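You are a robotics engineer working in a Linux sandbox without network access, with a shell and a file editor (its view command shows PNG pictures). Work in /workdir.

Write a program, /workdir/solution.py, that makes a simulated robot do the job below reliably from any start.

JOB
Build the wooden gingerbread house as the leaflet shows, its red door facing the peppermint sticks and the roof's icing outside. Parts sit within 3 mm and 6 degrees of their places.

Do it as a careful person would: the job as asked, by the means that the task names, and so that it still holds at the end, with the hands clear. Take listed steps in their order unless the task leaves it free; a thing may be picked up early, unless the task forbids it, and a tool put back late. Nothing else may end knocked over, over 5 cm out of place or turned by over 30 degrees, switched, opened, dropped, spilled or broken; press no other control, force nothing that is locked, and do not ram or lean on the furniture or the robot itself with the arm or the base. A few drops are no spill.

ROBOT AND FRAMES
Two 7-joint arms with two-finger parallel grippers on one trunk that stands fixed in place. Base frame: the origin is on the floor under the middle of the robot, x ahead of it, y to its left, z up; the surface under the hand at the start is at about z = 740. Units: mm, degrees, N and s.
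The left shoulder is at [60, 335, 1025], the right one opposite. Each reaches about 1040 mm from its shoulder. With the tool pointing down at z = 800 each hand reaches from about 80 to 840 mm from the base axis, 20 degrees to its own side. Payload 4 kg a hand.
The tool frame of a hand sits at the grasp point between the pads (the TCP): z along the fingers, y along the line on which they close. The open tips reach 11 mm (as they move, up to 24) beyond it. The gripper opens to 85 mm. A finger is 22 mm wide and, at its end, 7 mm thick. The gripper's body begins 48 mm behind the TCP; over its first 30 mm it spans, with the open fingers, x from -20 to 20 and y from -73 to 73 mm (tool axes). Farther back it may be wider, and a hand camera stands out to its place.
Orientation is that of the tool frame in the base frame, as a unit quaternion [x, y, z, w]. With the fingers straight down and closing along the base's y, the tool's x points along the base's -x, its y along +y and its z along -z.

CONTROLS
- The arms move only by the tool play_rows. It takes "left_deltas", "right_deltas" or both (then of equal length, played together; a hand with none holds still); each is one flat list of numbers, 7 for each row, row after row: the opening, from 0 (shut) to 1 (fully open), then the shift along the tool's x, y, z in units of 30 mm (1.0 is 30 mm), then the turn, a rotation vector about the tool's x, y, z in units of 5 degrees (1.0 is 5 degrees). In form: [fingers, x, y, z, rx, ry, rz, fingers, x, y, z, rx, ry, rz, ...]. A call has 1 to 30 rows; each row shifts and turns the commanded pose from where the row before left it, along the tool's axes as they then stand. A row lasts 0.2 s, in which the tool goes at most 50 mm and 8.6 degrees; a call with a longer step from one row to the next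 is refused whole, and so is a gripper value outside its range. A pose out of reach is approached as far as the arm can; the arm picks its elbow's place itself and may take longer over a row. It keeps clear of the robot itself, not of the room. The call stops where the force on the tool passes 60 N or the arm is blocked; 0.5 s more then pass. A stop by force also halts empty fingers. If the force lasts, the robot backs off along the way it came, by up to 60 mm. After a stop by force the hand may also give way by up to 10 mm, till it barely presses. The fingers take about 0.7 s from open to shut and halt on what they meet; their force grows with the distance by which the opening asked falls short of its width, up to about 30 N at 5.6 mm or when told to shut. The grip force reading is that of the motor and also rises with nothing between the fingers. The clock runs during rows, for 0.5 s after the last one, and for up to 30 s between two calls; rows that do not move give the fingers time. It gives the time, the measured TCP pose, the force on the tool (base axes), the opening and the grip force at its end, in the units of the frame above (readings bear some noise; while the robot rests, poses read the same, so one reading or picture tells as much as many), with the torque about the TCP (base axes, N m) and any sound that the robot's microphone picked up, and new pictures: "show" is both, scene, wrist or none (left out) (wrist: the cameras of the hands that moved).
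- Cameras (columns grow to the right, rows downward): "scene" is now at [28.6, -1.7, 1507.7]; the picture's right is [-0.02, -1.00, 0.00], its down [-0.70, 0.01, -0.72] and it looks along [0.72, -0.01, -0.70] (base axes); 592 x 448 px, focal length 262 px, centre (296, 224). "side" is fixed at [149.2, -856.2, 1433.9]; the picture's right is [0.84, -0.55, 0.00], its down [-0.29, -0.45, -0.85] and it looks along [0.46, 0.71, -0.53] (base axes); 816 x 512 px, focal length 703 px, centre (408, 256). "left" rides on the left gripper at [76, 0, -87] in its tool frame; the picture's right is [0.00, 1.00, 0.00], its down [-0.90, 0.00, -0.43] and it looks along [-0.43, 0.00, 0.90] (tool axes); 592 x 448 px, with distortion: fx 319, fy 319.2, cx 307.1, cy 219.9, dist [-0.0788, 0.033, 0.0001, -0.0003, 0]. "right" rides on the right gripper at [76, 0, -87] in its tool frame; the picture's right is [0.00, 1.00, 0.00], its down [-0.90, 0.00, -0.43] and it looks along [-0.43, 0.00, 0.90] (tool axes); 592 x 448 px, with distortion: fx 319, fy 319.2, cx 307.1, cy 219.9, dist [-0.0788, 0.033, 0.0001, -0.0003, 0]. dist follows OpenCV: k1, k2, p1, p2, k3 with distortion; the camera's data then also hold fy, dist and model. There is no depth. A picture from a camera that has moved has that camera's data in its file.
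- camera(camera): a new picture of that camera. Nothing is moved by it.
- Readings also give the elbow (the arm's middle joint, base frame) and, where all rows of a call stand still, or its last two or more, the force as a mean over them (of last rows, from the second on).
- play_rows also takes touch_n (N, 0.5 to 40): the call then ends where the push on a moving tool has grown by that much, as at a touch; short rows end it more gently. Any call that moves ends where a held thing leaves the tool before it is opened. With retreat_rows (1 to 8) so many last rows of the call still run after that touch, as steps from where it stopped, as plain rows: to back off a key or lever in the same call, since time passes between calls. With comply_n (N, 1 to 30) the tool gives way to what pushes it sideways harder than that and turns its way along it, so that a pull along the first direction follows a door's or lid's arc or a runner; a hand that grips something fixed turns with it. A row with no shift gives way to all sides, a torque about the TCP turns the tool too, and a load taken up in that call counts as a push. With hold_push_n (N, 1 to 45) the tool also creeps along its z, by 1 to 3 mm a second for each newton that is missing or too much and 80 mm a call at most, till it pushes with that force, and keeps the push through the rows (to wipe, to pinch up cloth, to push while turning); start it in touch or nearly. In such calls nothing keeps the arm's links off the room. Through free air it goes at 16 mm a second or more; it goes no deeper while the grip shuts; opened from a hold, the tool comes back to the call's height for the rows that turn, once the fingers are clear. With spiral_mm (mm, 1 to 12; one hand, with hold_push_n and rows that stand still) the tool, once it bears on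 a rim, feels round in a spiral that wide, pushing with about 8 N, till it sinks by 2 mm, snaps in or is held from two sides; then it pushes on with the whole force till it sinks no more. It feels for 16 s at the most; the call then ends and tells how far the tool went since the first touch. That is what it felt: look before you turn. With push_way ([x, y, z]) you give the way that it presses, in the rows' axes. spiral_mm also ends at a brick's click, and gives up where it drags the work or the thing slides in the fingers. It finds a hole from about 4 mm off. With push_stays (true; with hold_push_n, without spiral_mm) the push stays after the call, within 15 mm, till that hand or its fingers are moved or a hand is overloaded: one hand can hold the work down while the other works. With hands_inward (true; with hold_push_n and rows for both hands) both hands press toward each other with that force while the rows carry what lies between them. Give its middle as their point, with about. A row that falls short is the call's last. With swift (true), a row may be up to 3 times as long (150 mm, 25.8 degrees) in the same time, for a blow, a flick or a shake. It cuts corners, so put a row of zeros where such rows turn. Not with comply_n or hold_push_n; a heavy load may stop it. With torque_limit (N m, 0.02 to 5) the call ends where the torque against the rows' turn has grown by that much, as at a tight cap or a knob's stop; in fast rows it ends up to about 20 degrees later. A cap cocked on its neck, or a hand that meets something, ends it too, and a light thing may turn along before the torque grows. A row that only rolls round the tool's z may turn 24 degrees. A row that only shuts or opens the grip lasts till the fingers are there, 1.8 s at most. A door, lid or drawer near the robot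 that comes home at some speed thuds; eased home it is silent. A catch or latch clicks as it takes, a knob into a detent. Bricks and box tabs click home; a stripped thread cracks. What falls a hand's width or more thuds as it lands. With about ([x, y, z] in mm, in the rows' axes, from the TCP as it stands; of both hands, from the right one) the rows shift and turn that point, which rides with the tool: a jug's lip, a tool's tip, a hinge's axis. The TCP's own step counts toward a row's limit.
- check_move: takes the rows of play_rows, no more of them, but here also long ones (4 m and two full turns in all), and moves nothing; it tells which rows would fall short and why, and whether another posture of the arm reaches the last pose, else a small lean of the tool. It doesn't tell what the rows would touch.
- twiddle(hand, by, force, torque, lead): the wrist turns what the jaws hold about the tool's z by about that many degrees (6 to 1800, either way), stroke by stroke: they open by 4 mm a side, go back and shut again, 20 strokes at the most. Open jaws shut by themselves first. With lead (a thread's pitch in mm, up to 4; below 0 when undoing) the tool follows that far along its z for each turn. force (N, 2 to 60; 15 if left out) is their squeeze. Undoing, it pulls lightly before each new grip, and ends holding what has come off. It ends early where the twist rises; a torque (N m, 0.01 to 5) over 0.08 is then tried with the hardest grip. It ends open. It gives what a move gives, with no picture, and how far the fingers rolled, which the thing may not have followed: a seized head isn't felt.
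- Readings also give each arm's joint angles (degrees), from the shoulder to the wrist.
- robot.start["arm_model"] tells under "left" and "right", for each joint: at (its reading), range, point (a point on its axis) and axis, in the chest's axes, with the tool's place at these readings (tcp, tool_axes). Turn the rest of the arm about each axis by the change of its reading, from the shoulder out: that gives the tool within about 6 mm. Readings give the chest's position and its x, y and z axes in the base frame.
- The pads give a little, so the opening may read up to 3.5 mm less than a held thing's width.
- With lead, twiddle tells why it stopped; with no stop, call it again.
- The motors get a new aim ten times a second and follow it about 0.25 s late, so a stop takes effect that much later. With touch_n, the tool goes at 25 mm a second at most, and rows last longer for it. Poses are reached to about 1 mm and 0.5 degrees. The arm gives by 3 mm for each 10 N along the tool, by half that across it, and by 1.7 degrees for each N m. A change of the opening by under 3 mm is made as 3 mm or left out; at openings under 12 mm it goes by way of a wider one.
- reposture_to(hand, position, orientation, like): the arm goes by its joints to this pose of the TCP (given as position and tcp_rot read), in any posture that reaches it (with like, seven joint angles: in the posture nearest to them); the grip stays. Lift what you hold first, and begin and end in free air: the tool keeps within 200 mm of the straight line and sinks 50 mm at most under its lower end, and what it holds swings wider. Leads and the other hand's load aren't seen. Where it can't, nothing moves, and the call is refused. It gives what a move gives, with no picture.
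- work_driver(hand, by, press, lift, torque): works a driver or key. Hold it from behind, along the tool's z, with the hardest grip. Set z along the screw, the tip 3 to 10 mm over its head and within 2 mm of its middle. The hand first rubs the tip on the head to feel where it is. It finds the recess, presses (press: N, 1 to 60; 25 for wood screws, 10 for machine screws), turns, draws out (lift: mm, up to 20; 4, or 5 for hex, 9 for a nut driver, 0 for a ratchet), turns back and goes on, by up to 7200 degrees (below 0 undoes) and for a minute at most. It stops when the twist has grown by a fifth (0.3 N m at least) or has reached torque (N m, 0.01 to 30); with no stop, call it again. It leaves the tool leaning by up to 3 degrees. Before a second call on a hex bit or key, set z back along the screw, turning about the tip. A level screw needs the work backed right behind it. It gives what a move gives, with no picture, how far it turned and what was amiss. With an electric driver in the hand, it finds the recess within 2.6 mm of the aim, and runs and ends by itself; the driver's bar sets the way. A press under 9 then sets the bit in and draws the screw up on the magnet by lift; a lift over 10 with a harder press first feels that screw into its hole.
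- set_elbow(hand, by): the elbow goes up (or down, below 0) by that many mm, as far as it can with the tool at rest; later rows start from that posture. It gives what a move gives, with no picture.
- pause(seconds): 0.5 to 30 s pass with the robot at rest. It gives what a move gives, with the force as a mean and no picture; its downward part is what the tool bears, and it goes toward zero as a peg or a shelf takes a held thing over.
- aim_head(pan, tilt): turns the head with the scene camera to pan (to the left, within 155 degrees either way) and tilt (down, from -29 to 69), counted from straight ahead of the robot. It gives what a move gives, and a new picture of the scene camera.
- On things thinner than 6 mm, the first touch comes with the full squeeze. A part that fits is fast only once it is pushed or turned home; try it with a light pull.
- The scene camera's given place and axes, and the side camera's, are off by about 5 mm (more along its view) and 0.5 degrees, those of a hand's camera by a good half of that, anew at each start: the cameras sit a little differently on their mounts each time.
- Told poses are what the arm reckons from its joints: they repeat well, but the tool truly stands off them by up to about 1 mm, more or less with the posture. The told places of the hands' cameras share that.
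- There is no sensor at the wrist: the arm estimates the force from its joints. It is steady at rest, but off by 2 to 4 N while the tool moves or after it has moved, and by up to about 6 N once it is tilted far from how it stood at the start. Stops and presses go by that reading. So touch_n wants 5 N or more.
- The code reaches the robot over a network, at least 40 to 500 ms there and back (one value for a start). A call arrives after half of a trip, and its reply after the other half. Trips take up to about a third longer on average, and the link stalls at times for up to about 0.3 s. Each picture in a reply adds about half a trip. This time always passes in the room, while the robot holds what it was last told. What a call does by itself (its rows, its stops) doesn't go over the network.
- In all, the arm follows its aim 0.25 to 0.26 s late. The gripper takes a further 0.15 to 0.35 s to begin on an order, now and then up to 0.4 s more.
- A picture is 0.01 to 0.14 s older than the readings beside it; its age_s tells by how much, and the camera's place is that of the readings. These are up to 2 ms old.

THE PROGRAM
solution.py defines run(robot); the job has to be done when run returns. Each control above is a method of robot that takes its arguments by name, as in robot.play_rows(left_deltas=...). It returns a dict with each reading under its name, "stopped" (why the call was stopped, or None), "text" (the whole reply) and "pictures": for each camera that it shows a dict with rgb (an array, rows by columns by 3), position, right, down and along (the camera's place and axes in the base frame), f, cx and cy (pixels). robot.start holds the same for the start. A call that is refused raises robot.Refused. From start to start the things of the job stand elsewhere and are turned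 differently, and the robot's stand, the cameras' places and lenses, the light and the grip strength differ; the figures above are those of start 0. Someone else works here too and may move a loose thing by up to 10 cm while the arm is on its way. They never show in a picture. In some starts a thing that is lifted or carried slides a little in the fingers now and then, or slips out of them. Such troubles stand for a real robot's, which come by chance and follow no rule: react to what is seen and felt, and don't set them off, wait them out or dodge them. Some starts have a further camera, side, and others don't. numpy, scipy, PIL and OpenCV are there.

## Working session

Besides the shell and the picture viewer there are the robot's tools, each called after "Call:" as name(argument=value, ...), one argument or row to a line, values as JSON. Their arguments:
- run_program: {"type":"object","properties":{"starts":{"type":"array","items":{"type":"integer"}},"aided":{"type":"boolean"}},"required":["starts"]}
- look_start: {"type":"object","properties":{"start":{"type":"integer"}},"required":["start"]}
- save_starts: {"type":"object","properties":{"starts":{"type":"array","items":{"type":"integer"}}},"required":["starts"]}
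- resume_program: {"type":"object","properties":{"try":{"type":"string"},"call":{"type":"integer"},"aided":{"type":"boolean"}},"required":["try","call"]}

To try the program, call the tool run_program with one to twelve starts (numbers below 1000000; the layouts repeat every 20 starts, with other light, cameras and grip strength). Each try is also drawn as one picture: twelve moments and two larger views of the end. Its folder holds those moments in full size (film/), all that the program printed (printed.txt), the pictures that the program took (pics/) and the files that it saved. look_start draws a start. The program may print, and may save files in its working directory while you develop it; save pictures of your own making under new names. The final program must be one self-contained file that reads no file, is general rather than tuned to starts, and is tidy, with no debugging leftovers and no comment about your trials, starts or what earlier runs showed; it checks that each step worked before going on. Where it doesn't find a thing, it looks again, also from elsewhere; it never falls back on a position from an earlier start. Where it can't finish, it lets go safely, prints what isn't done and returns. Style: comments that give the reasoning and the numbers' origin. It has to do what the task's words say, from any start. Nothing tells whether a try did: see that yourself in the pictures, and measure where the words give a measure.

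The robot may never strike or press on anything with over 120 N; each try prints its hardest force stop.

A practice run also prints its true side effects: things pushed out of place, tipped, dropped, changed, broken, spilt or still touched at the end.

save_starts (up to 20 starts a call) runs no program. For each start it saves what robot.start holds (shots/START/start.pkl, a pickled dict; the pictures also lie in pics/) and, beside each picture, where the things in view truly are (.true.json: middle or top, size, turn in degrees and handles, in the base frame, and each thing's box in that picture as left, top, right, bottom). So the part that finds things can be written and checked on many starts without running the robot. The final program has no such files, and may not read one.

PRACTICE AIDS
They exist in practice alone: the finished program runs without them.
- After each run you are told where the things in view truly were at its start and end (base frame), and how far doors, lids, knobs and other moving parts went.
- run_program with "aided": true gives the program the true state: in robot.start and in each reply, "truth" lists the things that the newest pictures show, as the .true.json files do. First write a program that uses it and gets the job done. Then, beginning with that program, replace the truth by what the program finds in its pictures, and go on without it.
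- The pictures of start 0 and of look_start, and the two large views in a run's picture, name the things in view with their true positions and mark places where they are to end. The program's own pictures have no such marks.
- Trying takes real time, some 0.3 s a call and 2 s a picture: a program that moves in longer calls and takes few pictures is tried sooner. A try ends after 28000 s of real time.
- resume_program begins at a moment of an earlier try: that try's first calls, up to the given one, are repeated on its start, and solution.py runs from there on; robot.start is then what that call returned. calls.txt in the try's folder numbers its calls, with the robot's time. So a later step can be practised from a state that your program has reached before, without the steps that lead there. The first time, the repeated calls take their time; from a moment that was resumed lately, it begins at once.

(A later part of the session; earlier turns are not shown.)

View /workdir/runs/045_start189/film.png

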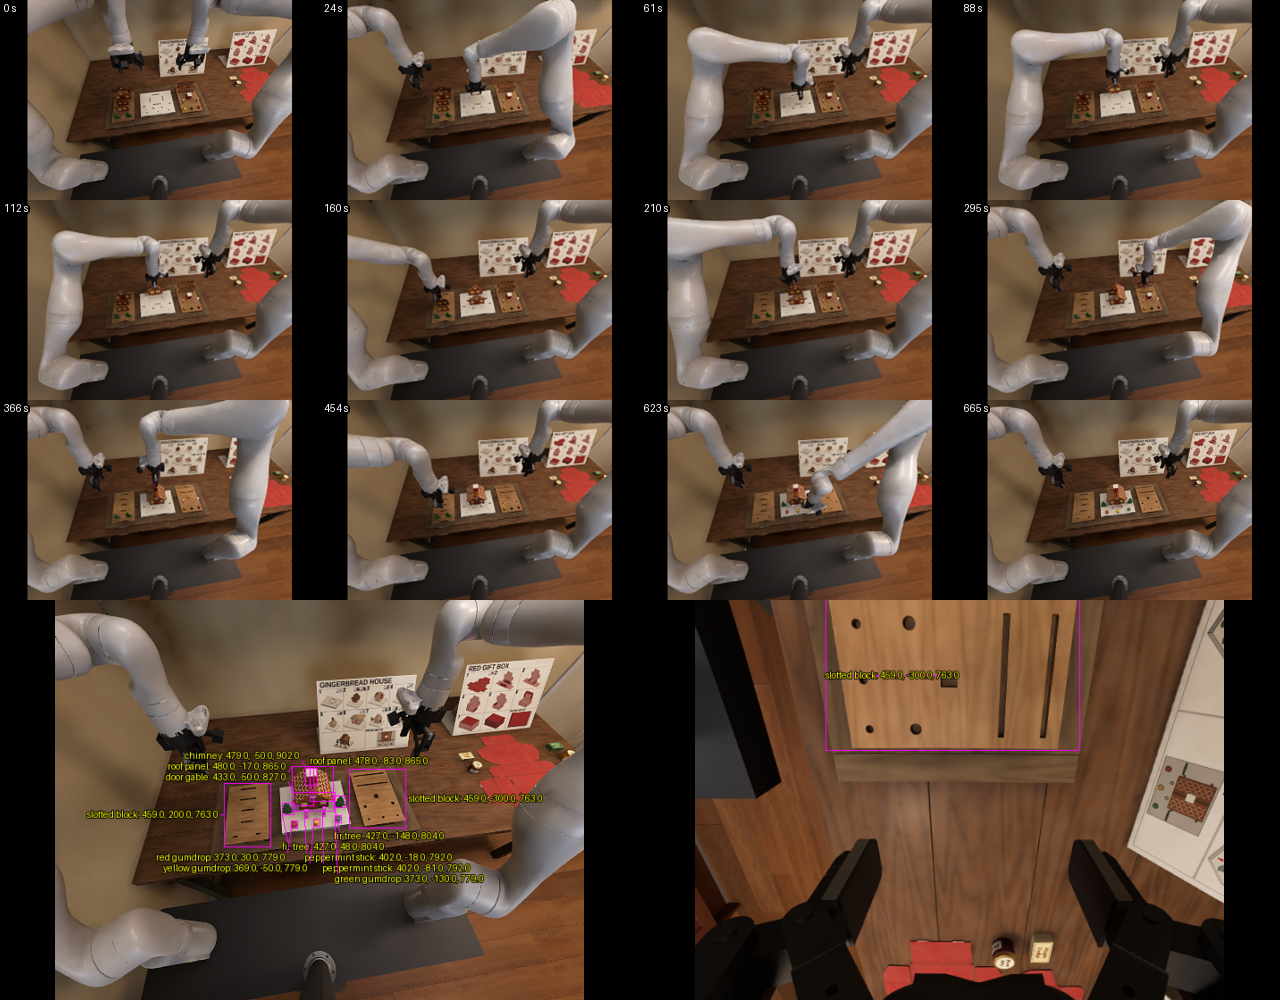

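Call:
run_program(
  starts=[190,191,192,193,194,195,196,197,198,199],
)

```text
start 190: the program ran to its end; ended at 580 s after 427 calls; force stops 0; side effects: none; picture: runs/046_start190/film.png
truly, at the start (base frame, mm): door gable middle [462.0, 250.0, 825.0], turned -90.0 degrees; window gable middle [514.0, 250.0, 825.0], turned -90.0 degrees; side wall panel middle [414.0, 250.0, 799.0], turned -90.0 degrees; side wall panel middle [364.0, 250.0, 799.0], turned -90.0 degrees; roof panel middle [517.0, -250.0, 801.0], turned -90.0 degrees; roof panel middle [467.0, -250.0, 801.0], turned -90.0 degrees; chimney middle [404.0, -250.0, 792.0], turned -90.0 degrees; fir tree middle [309.0, 290.0, 802.0], turned -90.0 degrees; fir tree middle [309.0, 210.0, 802.0], turned -90.0 degrees; peppermint stick middle [364.0, -195.0, 790.0], turned -90.0 degrees; peppermint stick middle [364.0, -305.0, 790.0], turned -90.0 degrees; red gumdrop middle [309.0, -305.0, 777.0], turned -90.0 degrees; yellow gumdrop middle [309.0, -195.0, 777.0], turned -90.0 degrees; green gumdrop middle [309.0, -250.0, 777.0], turned -90.0 degrees; slotted block middle [409.0, 250.0, 763.0], turned -90.0 degrees; slotted block middle [409.0, -250.0, 763.0], turned -90.0 degrees
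truly, at the end (base frame, mm): door gable middle [382.0, 0.0, 827.0], turned -90.0 degrees; window gable middle [474.0, 0.0, 827.0], turned -90.0 degrees; side wall panel middle [429.0, -50.0, 801.0], turned 180.0 degrees; side wall panel middle [429.0, 50.0, 801.0], turned 180.0 degrees; roof panel middle [430.0, 33.0, 865.0], turned 180.0 degrees; roof panel middle [430.0, -32.0, 865.0], turned 0.0 degrees; chimney middle [429.0, 0.0, 902.0], turned -90.0 degrees; fir tree middle [377.0, -98.0, 804.0], turned -90.0 degrees; fir tree middle [377.0, 98.0, 804.0], turned -90.0 degrees; peppermint stick middle [352.0, 33.0, 792.0], turned 0.0 degrees; peppermint stick middle [352.0, -31.0, 792.0], turned 0.0 degrees; red gumdrop middle [323.0, 80.0, 779.0], turned -30.0 degrees; yellow gumdrop middle [319.0, 0.0, 779.0], turned 0.0 degrees; green gumdrop middle [323.0, -79.0, 779.0], turned 15.0 degrees; slotted block middle [409.0, 250.0, 763.0], turned -90.0 degrees; slotted block middle [409.0, -250.0, 763.0], turned -90.0 degrees
The house is built.

start 191: the program ran to its end; ended at 753 s after 452 calls; force stops 0; side effects: none; picture: runs/046_start191/film.png
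truly, at the start (base frame, mm): door gable middle [462.0, 300.0, 825.0], turned -90.0 degrees; window gable middle [514.0, 300.0, 825.0], turned -90.0 degrees; side wall panel middle [414.0, 300.0, 799.0], turned -90.0 degrees; side wall panel middle [364.0, 300.0, 799.0], turned -90.0 degrees; roof panel middle [517.0, -200.0, 801.0], turned -90.0 degrees; roof panel middle [467.0, -200.0, 801.0], turned -90.0 degrees; chimney middle [404.0, -200.0, 792.0], turned -90.0 degrees; fir tree middle [309.0, 340.0, 802.0], turned -90.0 degrees; fir tree middle [309.0, 260.0, 802.0], turned -90.0 degrees; peppermint stick middle [364.0, -145.0, 790.0], turned -90.0 degrees; peppermint stick middle [364.0, -255.0, 790.0], turned -90.0 degrees; red gumdrop middle [309.0, -255.0, 777.0], turned -90.0 degrees; yellow gumdrop middle [309.0, -145.0, 777.0], turned -90.0 degrees; green gumdrop middle [309.0, -200.0, 777.0], turned -90.0 degrees; slotted block middle [409.0, 300.0, 763.0], turned -90.0 degrees; snow base middle [399.0, 50.0, 764.0], turned -90.0 degrees
truly, at the end (base frame, mm): door gable middle [382.0, 50.0, 827.0], turned -90.0 degrees; window gable middle [474.0, 50.0, 827.0], turned -90.0 degrees; side wall panel middle [429.0, 0.0, 801.0], turned -180.0 degrees; side wall panel middle [429.0, 100.0, 801.0], turned 180.0 degrees; roof panel middle [429.0, 83.0, 865.0], turned 180.0 degrees; roof panel middle [428.0, 17.0, 865.0], turned 0.0 degrees; chimney middle [429.0, 50.0, 902.0], turned -90.0 degrees; fir tree middle [377.0, -48.0, 804.0], turned -90.0 degrees; fir tree middle [377.0, 148.0, 804.0], turned -90.0 degrees; peppermint stick middle [352.0, 82.0, 792.0], turned 0.0 degrees; peppermint stick middle [352.0, 18.0, 792.0], turned 0.0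 degrees; red gumdrop middle [323.0, 130.0, 779.0], turned -31.0 degrees; yellow gumdrop middle [319.0, 50.0, 779.0], turned 0.0 degrees; green gumdrop middle [323.0, -30.0, 779.0], turned 15.0 degrees; slotted block middle [409.0, 300.0, 763.0], turned -90.0 degrees; slotted block middle [409.0, -200.0, 763.0], turned -90.0 degrees
The house is built.

start 192: the program ran to its end; ended at 586 s after 439 calls; force stops 0; side effects: none; picture: runs/046_start192/film.png
truly, at the start (base frame, mm): door gable middle [462.0, 250.0, 825.0], turned -90.0 degrees; window gable middle [514.0, 250.0, 825.0], turned -90.0 degrees; side wall panel middle [414.0, 250.0, 799.0], turned -90.0 degrees; side wall panel middle [364.0, 250.0, 799.0], turned -90.0 degrees; roof panel middle [517.0, -250.0, 801.0], turned -90.0 degrees; roof panel middle [467.0, -250.0, 801.0], turned -90.0 degrees; chimney middle [404.0, -250.0, 792.0], turned -90.0 degrees; fir tree middle [309.0, 290.0, 802.0], turned -90.0 degrees; fir tree middle [309.0, 210.0, 802.0], turned -90.0 degrees; peppermint stick middle [364.0, -195.0, 790.0], turned -90.0 degrees; peppermint stick middle [364.0, -305.0, 790.0], turned -90.0 degrees; red gumdrop middle [309.0, -305.0, 777.0], turned -90.0 degrees; yellow gumdrop middle [309.0, -195.0, 777.0], turned -90.0 degrees; green gumdrop middle [309.0, -250.0, 777.0], turned -90.0 degrees; slotted block middle [409.0, -250.0, 763.0], turned -90.0 degrees; gingerbread house leaflet middle [737.0, -313.0, 873.0], turned -84.0 degrees
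truly, at the end (base frame, mm): door gable middle [382.0, 0.0, 827.0], turned -90.0 degrees; window gable middle [474.0, 0.0, 827.0], turned -90.0 degrees; side wall panel middle [429.0, -50.0, 801.0], turned -180.0 degrees; side wall panel middle [429.0, 50.0, 801.0], turned -180.0 degrees; roof panel middle [429.0, 33.0, 865.0], turned -180.0 degrees; roof panel middle [430.0, -33.0, 865.0], turned 0.0 degrees; chimney middle [430.0, 0.0, 902.0], turned -90.0 degrees; fir tree middle [377.0, -98.0, 804.0], turned -90.0 degrees; fir tree middle [377.0, 98.0, 804.0], turned -90.0 degrees; peppermint stick middle [352.0, 32.0, 792.0], turned 0.0 degrees; peppermint stick middle [352.0, -32.0, 792.0], turned 0.0 degrees; red gumdrop middle [323.0, 80.0, 779.0], turned -31.0 degrees; yellow gumdrop middle [319.0, 0.0, 779.0], turned 0.0 degrees; green gumdrop middle [323.0, -80.0, 779.0], turned 15.0 degrees; slotted block middle [409.0, -250.0, 763.0], turned -90.0 degrees; slotted block middle [409.0, 250.0, 763.0], turned -90.0 degrees
The house is built.

start 193: the program ran to its end; ended at 1053 s after 588 calls; force stops 0; side effects: none; picture: runs/046_start193/film.png
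truly, at the start (base frame, mm): door gable middle [462.0, 250.0, 825.0], turned -90.0 degrees; window gable middle [514.0, 250.0, 825.0], turned -90.0 degrees; side wall panel middle [414.0, 250.0, 799.0], turned -90.0 degrees; side wall panel middle [364.0, 250.0, 799.0], turned -90.0 degrees; roof panel middle [517.0, -250.0, 801.0], turned -90.0 degrees; roof panel middle [467.0, -250.0, 801.0], turned -90.0 degrees; chimney middle [404.0, -250.0, 792.0], turned -90.0 degrees; fir tree middle [309.0, 290.0, 802.0], turned -90.0 degrees; fir tree middle [309.0, 210.0, 802.0], turned -90.0 degrees; peppermint stick middle [364.0, -195.0, 790.0], turned -90.0 degrees; peppermint stick middle [364.0, -305.0, 790.0], turned -90.0 degrees; red gumdrop middle [309.0, -305.0, 777.0], turned -90.0 degrees; yellow gumdrop middle [309.0, -195.0, 777.0], turned -90.0 degrees; green gumdrop middle [309.0, -250.0, 777.0], turned -90.0 degrees; slotted block middle [409.0, 250.0, 763.0], turned -90.0 degrees; slotted block middle [409.0, -250.0, 763.0], turned -90.0 degrees
truly, at the end (base frame, mm): door gable middle [382.0, 0.0, 827.0], turned -90.0 degrees; window gable middle [474.0, 0.0, 827.0], turned -90.0 degrees; side wall panel middle [429.0, -50.0, 801.0], turned 180.0 degrees; side wall panel middle [429.0, 50.0, 801.0], turned 180.0 degrees; roof panel middle [429.0, 33.0, 865.0], turned -180.0 degrees; roof panel middle [428.0, -33.0, 865.0], turned 0.0 degrees; chimney middle [428.0, 0.0, 902.0], turned -90.0 degrees; fir tree middle [377.0, -97.0, 804.0], turned -90.0 degrees; fir tree middle [377.0, 98.0, 804.0], turned -90.0 degrees; peppermint stick middle [352.0, 32.0, 792.0], turned 74.0 degrees; peppermint stick middle [352.0, -32.0, 792.0], turned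 0.0 degrees; red gumdrop middle [323.0, 80.0, 779.0], turned -30.0 degrees; yellow gumdrop middle [319.0, 1.0, 779.0], turned -1.0 degrees; green gumdrop middle [323.0, -80.0, 779.0], turned 15.0 degrees; slotted block middle [409.0, 250.0, 763.0], turned -90.0 degrees; slotted block middle [409.0, -250.0, 763.0], turned -90.0 degrees
the chimney slipped out of the fingers; trying again
The house is built.

start 194: the program ran to its end; ended at 579 s after 420 calls; force stops 0; side effects: none; picture: runs/046_start194/film.png
truly, at the start (base frame, mm): door gable middle [462.0, 300.0, 825.0], turned -90.0 degrees; window gable middle [514.0, 300.0, 825.0], turned -90.0 degrees; side wall panel middle [414.0, 300.0, 799.0], turned -90.0 degrees; side wall panel middle [364.0, 300.0, 799.0], turned -90.0 degrees; roof panel middle [517.0, -200.0, 801.0], turned -90.0 degrees; roof panel middle [467.0, -200.0, 801.0], turned -90.0 degrees; chimney middle [404.0, -200.0, 792.0], turned -90.0 degrees; fir tree middle [309.0, 340.0, 802.0], turned -90.0 degrees; fir tree middle [309.0, 260.0, 802.0], turned -90.0 degrees; peppermint stick middle [364.0, -145.0, 790.0], turned -90.0 degrees; peppermint stick middle [364.0, -255.0, 790.0], turned -90.0 degrees; red gumdrop middle [309.0, -255.0, 777.0], turned -90.0 degrees; yellow gumdrop middle [309.0, -145.0, 777.0], turned -90.0 degrees; green gumdrop middle [309.0, -200.0, 777.0], turned -90.0 degrees; slotted block middle [409.0, 300.0, 763.0], turned -90.0 degrees; slotted block middle [409.0, -200.0, 763.0], turned -90.0 degrees
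truly, at the end (base frame, mm): door gable middle [382.0, 51.0, 827.0], turned -90.0 degrees; window gable middle [474.0, 50.0, 827.0], turned -90.0 degrees; side wall panel middle [429.0, 0.0, 801.0], turned 180.0 degrees; side wall panel middle [429.0, 100.0, 801.0], turned 180.0 degrees; roof panel middle [429.0, 83.0, 865.0], turned 180.0 degrees; roof panel middle [429.0, 17.0, 865.0], turned 0.0 degrees; chimney middle [429.0, 50.0, 902.0], turned -90.0 degrees; fir tree middle [377.0, -48.0, 804.0], turned -90.0 degrees; fir tree middle [377.0, 148.0, 804.0], turned -91.0 degrees; peppermint stick middle [352.0, 83.0, 792.0], turned 0.0 degrees; peppermint stick middle [352.0, 19.0, 792.0], turned 0.0 degrees; red gumdrop middle [323.0, 130.0, 779.0], turned -30.0 degrees; yellow gumdrop middle [319.0, 50.0, 779.0], turned 0.0 degrees; green gumdrop middle [323.0, -30.0, 779.0], turned 17.0 degrees; slotted block middle [409.0, -200.0, 763.0], turned -90.0 degrees; slotted block middle [409.0, 300.0, 763.0], turned -90.0 degrees
The house is built.

start 195: the program ran to its end; ended at 754 s after 410 calls; force stops 0; side effects: none; picture: runs/046_start195/film.png
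truly, at the start (base frame, mm): door gable middle [562.0, 350.0, 825.0], turned -90.0 degrees; window gable middle [614.0, 350.0, 825.0], turned -90.0 degrees; side wall panel middle [514.0, 350.0, 799.0], turned -90.0 degrees; side wall panel middle [464.0, 350.0, 799.0], turned -90.0 degrees; roof panel middle [617.0, -150.0, 801.0], turned -90.0 degrees; roof panel middle [567.0, -150.0, 801.0], turned -90.0 degrees; chimney middle [504.0, -150.0, 792.0], turned -90.0 degrees; fir tree middle [409.0, 390.0, 802.0], turned -90.0 degrees; fir tree middle [409.0, 310.0, 802.0], turned -90.0 degrees; peppermint stick middle [464.0, -95.0, 790.0], turned -90.0 degrees; peppermint stick middle [464.0, -205.0, 790.0], turned -90.0 degrees; red gumdrop middle [409.0, -205.0, 777.0], turned -90.0 degrees; yellow gumdrop middle [409.0, -95.0, 777.0], turned -90.0 degrees; green gumdrop middle [409.0, -150.0, 777.0], turned -90.0 degrees; slotted block middle [509.0, 350.0, 763.0], turned -90.0 degrees; slotted block middle [509.0, -150.0, 763.0], turned -90.0 degrees
truly, at the end (base frame, mm): door gable middle [482.0, 100.0, 827.0], turned -90.0 degrees; window gable middle [574.0, 100.0, 827.0], turned -90.0 degrees; side wall panel middle [529.0, 50.0, 801.0], turned 180.0 degrees; side wall panel middle [529.0, 150.0, 801.0], turned -180.0 degrees; roof panel middle [529.0, 133.0, 865.0], turned 180.0 degrees; roof panel middle [529.0, 67.0, 865.0], turned 0.0 degrees; chimney middle [529.0, 100.0, 902.0], turned -90.0 degrees; fir tree middle [477.0, 2.0, 804.0], turned -90.0 degrees; fir tree middle [477.0, 198.0, 804.0], turned -90.0 degrees; peppermint stick middle [452.0, 133.0, 792.0], turned 0.0 degrees; peppermint stick middle [452.0, 68.0, 792.0], turned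 0.0 degrees; red gumdrop middle [423.0, 180.0, 779.0], turned -30.0 degrees; yellow gumdrop middle [419.0, 101.0, 779.0], turned 0.0 degrees; green gumdrop middle [423.0, 20.0, 779.0], turned 15.0 degrees; slotted block middle [509.0, 350.0, 763.0], turned -90.0 degrees; slotted block middle [509.0, -150.0, 763.0], turned -90.0 degrees
The house is built.

start 196: the program ran to its end; ended at 675 s after 417 calls; force stops 0; side effects: none; picture: runs/046_start196/film.png
truly, at the start (base frame, mm): door gable middle [512.0, 200.0, 825.0], turned -90.0 degrees; window gable middle [564.0, 200.0, 825.0], turned -90.0 degrees; side wall panel middle [464.0, 200.0, 799.0], turned -90.0 degrees; side wall panel middle [414.0, 200.0, 799.0], turned -90.0 degrees; roof panel middle [567.0, -300.0, 801.0], turned -90.0 degrees; roof panel middle [517.0, -300.0, 801.0], turned -90.0 degrees; chimney middle [454.0, -300.0, 792.0], turned -90.0 degrees; fir tree middle [359.0, 240.0, 802.0], turned -90.0 degrees; fir tree middle [359.0, 160.0, 802.0], turned -90.0 degrees; peppermint stick middle [414.0, -245.0, 790.0], turned -90.0 degrees; peppermint stick middle [414.0, -355.0, 790.0], turned -90.0 degrees; red gumdrop middle [359.0, -355.0, 777.0], turned -90.0 degrees; yellow gumdrop middle [359.0, -245.0, 777.0], turned -90.0 degrees; green gumdrop middle [359.0, -300.0, 777.0], turned -90.0 degrees; slotted block middle [459.0, 200.0, 763.0], turned -90.0 degrees; slotted block middle [459.0, -300.0, 763.0], turned -90.0 degrees
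truly, at the end (base frame, mm): door gable middle [432.0, -50.0, 827.0], turned -90.0 degrees; window gable middle [524.0, -50.0, 827.0], turned -90.0 degrees; side wall panel middle [479.0, -100.0, 801.0], turned -180.0 degrees; side wall panel middle [479.0, 0.0, 801.0], turned 180.0 degrees; roof panel middle [480.0, -17.0, 865.0], turned 180.0 degrees; roof panel middle [479.0, -83.0, 865.0], turned 0.0 degrees; chimney middle [480.0, -50.0, 902.0], turned -90.0 degrees; fir tree middle [427.0, -148.0, 804.0], turned -90.0 degrees; fir tree middle [427.0, 48.0, 804.0], turned -90.0 degrees; peppermint stick middle [402.0, -17.0, 792.0], turned 0.0 degrees; peppermint stick middle [402.0, -82.0, 792.0], turned 0.0 degrees; red gumdrop middle [373.0, 30.0, 779.0], turned -30.0 degrees; yellow gumdrop middle [369.0, -50.0, 779.0], turned 0.0 degrees; green gumdrop middle [373.0, -129.0, 779.0], turned 15.0 degrees; slotted block middle [459.0, -300.0, 763.0], turned -90.0 degrees; slotted block middle [459.0, 200.0, 763.0], turned -90.0 degrees
The house is built.

start 197: the program ran to its end; ended at 599 s after 427 calls; force stops 0; side effects: none; picture: runs/046_start197/film.png
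truly, at the start (base frame, mm): door gable middle [462.0, 250.0, 825.0], turned -90.0 degrees; window gable middle [514.0, 250.0, 825.0], turned -90.0 degrees; side wall panel middle [414.0, 250.0, 799.0], turned -90.0 degrees; side wall panel middle [364.0, 250.0, 799.0], turned -90.0 degrees; roof panel middle [517.0, -250.0, 801.0], turned -90.0 degrees; roof panel middle [467.0, -250.0, 801.0], turned -90.0 degrees; chimney middle [404.0, -250.0, 792.0], turned -90.0 degrees; fir tree middle [309.0, 290.0, 802.0], turned -90.0 degrees; fir tree middle [309.0, 210.0, 802.0], turned -90.0 degrees; peppermint stick middle [364.0, -195.0, 790.0], turned -90.0 degrees; peppermint stick middle [364.0, -305.0, 790.0], turned -90.0 degrees; red gumdrop middle [309.0, -305.0, 777.0], turned -90.0 degrees; yellow gumdrop middle [309.0, -195.0, 777.0], turned -90.0 degrees; green gumdrop middle [309.0, -250.0, 777.0], turned -90.0 degrees; slotted block middle [409.0, 250.0, 763.0], turned -90.0 degrees; snow base middle [399.0, 0.0, 764.0], turned -90.0 degrees
truly, at the end (base frame, mm): door gable middle [383.0, 0.0, 827.0], turned -90.0 degrees; window gable middle [474.0, 0.0, 827.0], turned -90.0 degrees; side wall panel middle [429.0, -50.0, 801.0], turned -180.0 degrees; side wall panel middle [429.0, 50.0, 801.0], turned -180.0 degrees; roof panel middle [429.0, 33.0, 865.0], turned 180.0 degrees; roof panel middle [429.0, -33.0, 865.0], turned 0.0 degrees; chimney middle [429.0, 0.0, 902.0], turned -90.0 degrees; fir tree middle [377.0, -98.0, 804.0], turned -90.0 degrees; fir tree middle [377.0, 98.0, 804.0], turned -90.0 degrees; peppermint stick middle [352.0, 33.0, 792.0], turned 0.0 degrees; peppermint stick middle [352.0, -32.0, 792.0], turned 0.0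 degrees; red gumdrop middle [323.0, 80.0, 779.0], turned -30.0 degrees; yellow gumdrop middle [319.0, 0.0, 779.0], turned 0.0 degrees; green gumdrop middle [323.0, -80.0, 779.0], turned 15.0 degrees; slotted block middle [408.0, -250.0, 763.0], turned -90.0 degrees; slotted block middle [409.0, 250.0, 763.0], turned -90.0 degrees
The house is built.

start 198: the program ran to its end; ended at 721 s after 417 calls; force stops 0; side effects: none; picture: runs/046_start198/film.png
truly, at the start (base frame, mm): door gable middle [512.0, 200.0, 825.0], turned -90.0 degrees; window gable middle [564.0, 200.0, 825.0], turned -90.0 degrees; side wall panel middle [464.0, 200.0, 799.0], turned -90.0 degrees; side wall panel middle [414.0, 200.0, 799.0], turned -90.0 degrees; roof panel middle [567.0, -300.0, 801.0], turned -90.0 degrees; roof panel middle [517.0, -300.0, 801.0], turned -90.0 degrees; chimney middle [454.0, -300.0, 792.0], turned -90.0 degrees; fir tree middle [359.0, 240.0, 802.0], turned -90.0 degrees; fir tree middle [359.0, 160.0, 802.0], turned -90.0 degrees; peppermint stick middle [414.0, -245.0, 790.0], turned -90.0 degrees; peppermint stick middle [414.0, -355.0, 790.0], turned -90.0 degrees; red gumdrop middle [359.0, -355.0, 777.0], turned -90.0 degrees; yellow gumdrop middle [359.0, -245.0, 777.0], turned -90.0 degrees; green gumdrop middle [359.0, -300.0, 777.0], turned -90.0 degrees; slotted block middle [459.0, 200.0, 763.0], turned -90.0 degrees; slotted block middle [459.0, -300.0, 763.0], turned -90.0 degrees
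truly, at the end (base frame, mm): door gable middle [432.0, -50.0, 827.0], turned -90.0 degrees; window gable middle [524.0, -50.0, 827.0], turned -90.0 degrees; side wall panel middle [479.0, -100.0, 801.0], turned 180.0 degrees; side wall panel middle [479.0, 0.0, 801.0], turned -180.0 degrees; roof panel middle [480.0, -17.0, 865.0], turned -180.0 degrees; roof panel middle [479.0, -83.0, 865.0], turned 0.0 degrees; chimney middle [480.0, -50.0, 902.0], turned -90.0 degrees; fir tree middle [427.0, -148.0, 804.0], turned -90.0 degrees; fir tree middle [427.0, 48.0, 804.0], turned -90.0 degrees; peppermint stick middle [402.0, -18.0, 792.0], turned 0.0 degrees; peppermint stick middle [402.0, -82.0, 792.0], turned 1.0 degrees; red gumdrop middle [373.0, 30.0, 779.0], turned -30.0 degrees; yellow gumdrop middle [369.0, -50.0, 779.0], turned 0.0 degrees; green gumdrop middle [373.0, -129.0, 779.0], turned 16.0 degrees; slotted block middle [459.0, -300.0, 763.0], turned -90.0 degrees; slotted block middle [459.0, 200.0, 763.0], turned -90.0 degrees
The house is built.

start 199: the program ran to its end; ended at 592 s after 429 calls; force stops 0; side effects: none; picture: runs/046_start199/film.png
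truly, at the start (base frame, mm): door gable middle [462.0, 150.0, 825.0], turned -90.0 degrees; window gable middle [514.0, 150.0, 825.0], turned -90.0 degrees; side wall panel middle [414.0, 150.0, 799.0], turned -90.0 degrees; side wall panel middle [364.0, 150.0, 799.0], turned -90.0 degrees; roof panel middle [517.0, -350.0, 801.0], turned -90.0 degrees; roof panel middle [467.0, -350.0, 801.0], turned -90.0 degrees; chimney middle [404.0, -350.0, 792.0], turned -90.0 degrees; fir tree middle [309.0, 190.0, 802.0], turned -90.0 degrees; fir tree middle [309.0, 110.0, 802.0], turned -90.0 degrees; peppermint stick middle [364.0, -295.0, 790.0], turned -90.0 degrees; peppermint stick middle [364.0, -405.0, 790.0], turned -90.0 degrees; red gumdrop middle [309.0, -405.0, 777.0], turned -90.0 degrees; yellow gumdrop middle [309.0, -295.0, 777.0], turned -90.0 degrees; green gumdrop middle [309.0, -350.0, 777.0], turned -90.0 degrees; slotted block middle [409.0, -350.0, 763.0], turned -90.0 degrees; gingerbread house leaflet middle [745.0, -375.0, 873.0], turned -88.0 degrees
truly, at the end (base frame, mm): door gable middle [382.0, -100.0, 827.0], turned -90.0 degrees; window gable middle [474.0, -100.0, 827.0], turned -90.0 degrees; side wall panel middle [429.0, -150.0, 801.0], turned -180.0 degrees; side wall panel middle [429.0, -50.0, 801.0], turned -180.0 degrees; roof panel middle [429.0, -67.0, 865.0], turned 180.0 degrees; roof panel middle [430.0, -133.0, 865.0], turned 0.0 degrees; chimney middle [429.0, -100.0, 902.0], turned -90.0 degrees; fir tree middle [377.0, -198.0, 804.0], turned -90.0 degrees; fir tree middle [377.0, -2.0, 804.0], turned -90.0 degrees; peppermint stick middle [352.0, -68.0, 792.0], turned 0.0 degrees; peppermint stick middle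 [352.0, -132.0, 792.0], turned 0.0 degrees; red gumdrop middle [323.0, -20.0, 779.0], turned -29.0 degrees; yellow gumdrop middle [319.0, -99.0, 779.0], turned 0.0 degrees; green gumdrop middle [323.0, -179.0, 779.0], turned 15.0 degrees; slotted block middle [409.0, 150.0, 763.0], turned -90.0 degrees; slotted block middle [409.0, -350.0, 763.0], turned -90.0 degrees
The house is built.
```

View /workdir/runs/046_start193/film.png

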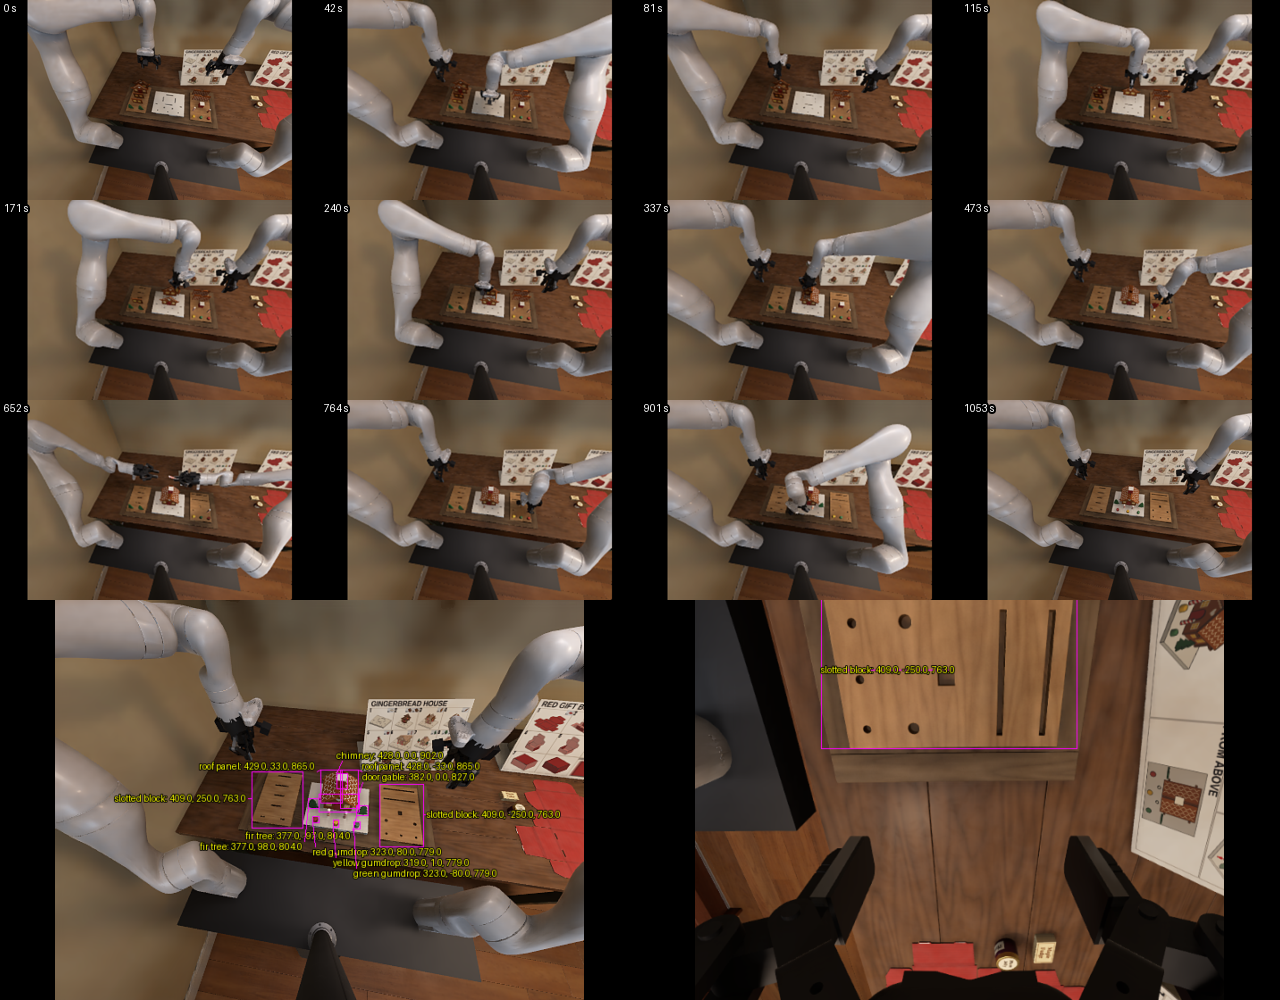

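```bash
cd /workdir && ls runs/046_start193/film runs/046_start193/pics | tr '\n' ' ' | cut -c1-1500; echo; head -5 runs/046_start193/calls.txt | cut -c1-200; grep -n -i "thud\|left the tool" runs/04[56]_*/calls.txt | cut -c1-200 | head
```

```text
runs/046_start193/film: 00_0s.png 01_42s.png 02_81s.png 03_115s.png 04_171s.png 05_240s.png 06_337s.png 07_473s.png 08_652s.png 09_764s.png 10_901s.png 11_1053s.png  runs/046_start193/pics: 000_left.json 000_left.png 000_right.json 000_right.png 000_scene.json 000_scene.png 000_side.json 000_side.png 013_right.json 013_right.png 018_right.json 018_right.png 023_right.json 023_right.png 028_right.json 028_right.png 036_left.json 036_left.png 041_left.json 041_left.png 046_left.json 046_left.png 051_left.json 051_left.png 056_left.json 056_left.png 068_left.json 068_left.png 073_left.json 073_left.png 080_left.json 080_left.png 085_left.json 085_left.png 096_left.json 096_left.png 100_left.json 100_left.png 107_left.json 107_left.png 112_left.json 112_left.png 123_left.json 123_left.png 127_left.json 127_left.png 141_left.json 141_left.png 146_left.json 146_left.png 156_left.json 156_left.png 161_left.json 161_left.png 167_left.json 167_left.png 172_left.json 172_left.png 176_left.json 176_left.png 181_left.json 181_left.png 187_right.json 187_right.png 197_right.json 197_right.png 200_right.json 200_right.png 210_right.json 210_right.png 214_right.json 214_right.png 224_right.json 224_right.png 227_right.json 227_right.png 236_right.json 236_right.png 240_right.json 240_right.png 245_right.json 245_right.png 249_right.json 249_right.png 253_right.json 253_right.png 265_right.json 265_right.png 270_right.json 270_right.png 274_right.json 274_right.png 282_right.json 282_right.p

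1 1.6 s check_move
2 5.6 s play_rows
3 8.3 s reposture_to
4 8.8 s check_move
5 13.3 s play_rows
```

```bash
cd /workdir/runs/046_start193/pics && ls *.png | tr '\n' ' ' | sed 's/.png//g' | cut -c480-1400; python - <<'EOF'
import glob,cv2,numpy as np
fs=[f for f in sorted(glob.glob('*_right.png')+glob.glob('*_left.png')) if 250<int(f[:3])<400]
pick=[fs[i] for i in (0,1,2,3,5,8)]+fs[-6:]
ims=[]
for f in pick:
    im=cv2.resize(cv2.imread(f),(355,269)); cv2.putText(im,f[:-4],(4,16),0,0.55,(255,255,255),2); ims.append(im)
cv2.imwrite('/workdir/v/s193.png',np.vstack([np.hstack(ims[i:i+4]) for i in (0,4,8)]))
EOF
```

```text
right 303_right 308_right 321_right 324_left 327_left 336_right 338_left 345_left 349_left 355_left 359_left 364_left 368_left 375_right 380_right 384_right 388_right 393_right 409_right 411_left 414_left 423_right 425_left 435_left 439_left 445_left 453_left 457_left 461_left 467_right 477_right 481_right 487_right 493_left 503_left 507_left 513_left 520_left 531_left 535_left 541_left 548_right 559_right 563_right 569_right 573_right 582_right 586_right 593_right 597_right 606_right 610_right 616_right 620_right 625_right 629_right 633_right 637_right 642_right 
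```

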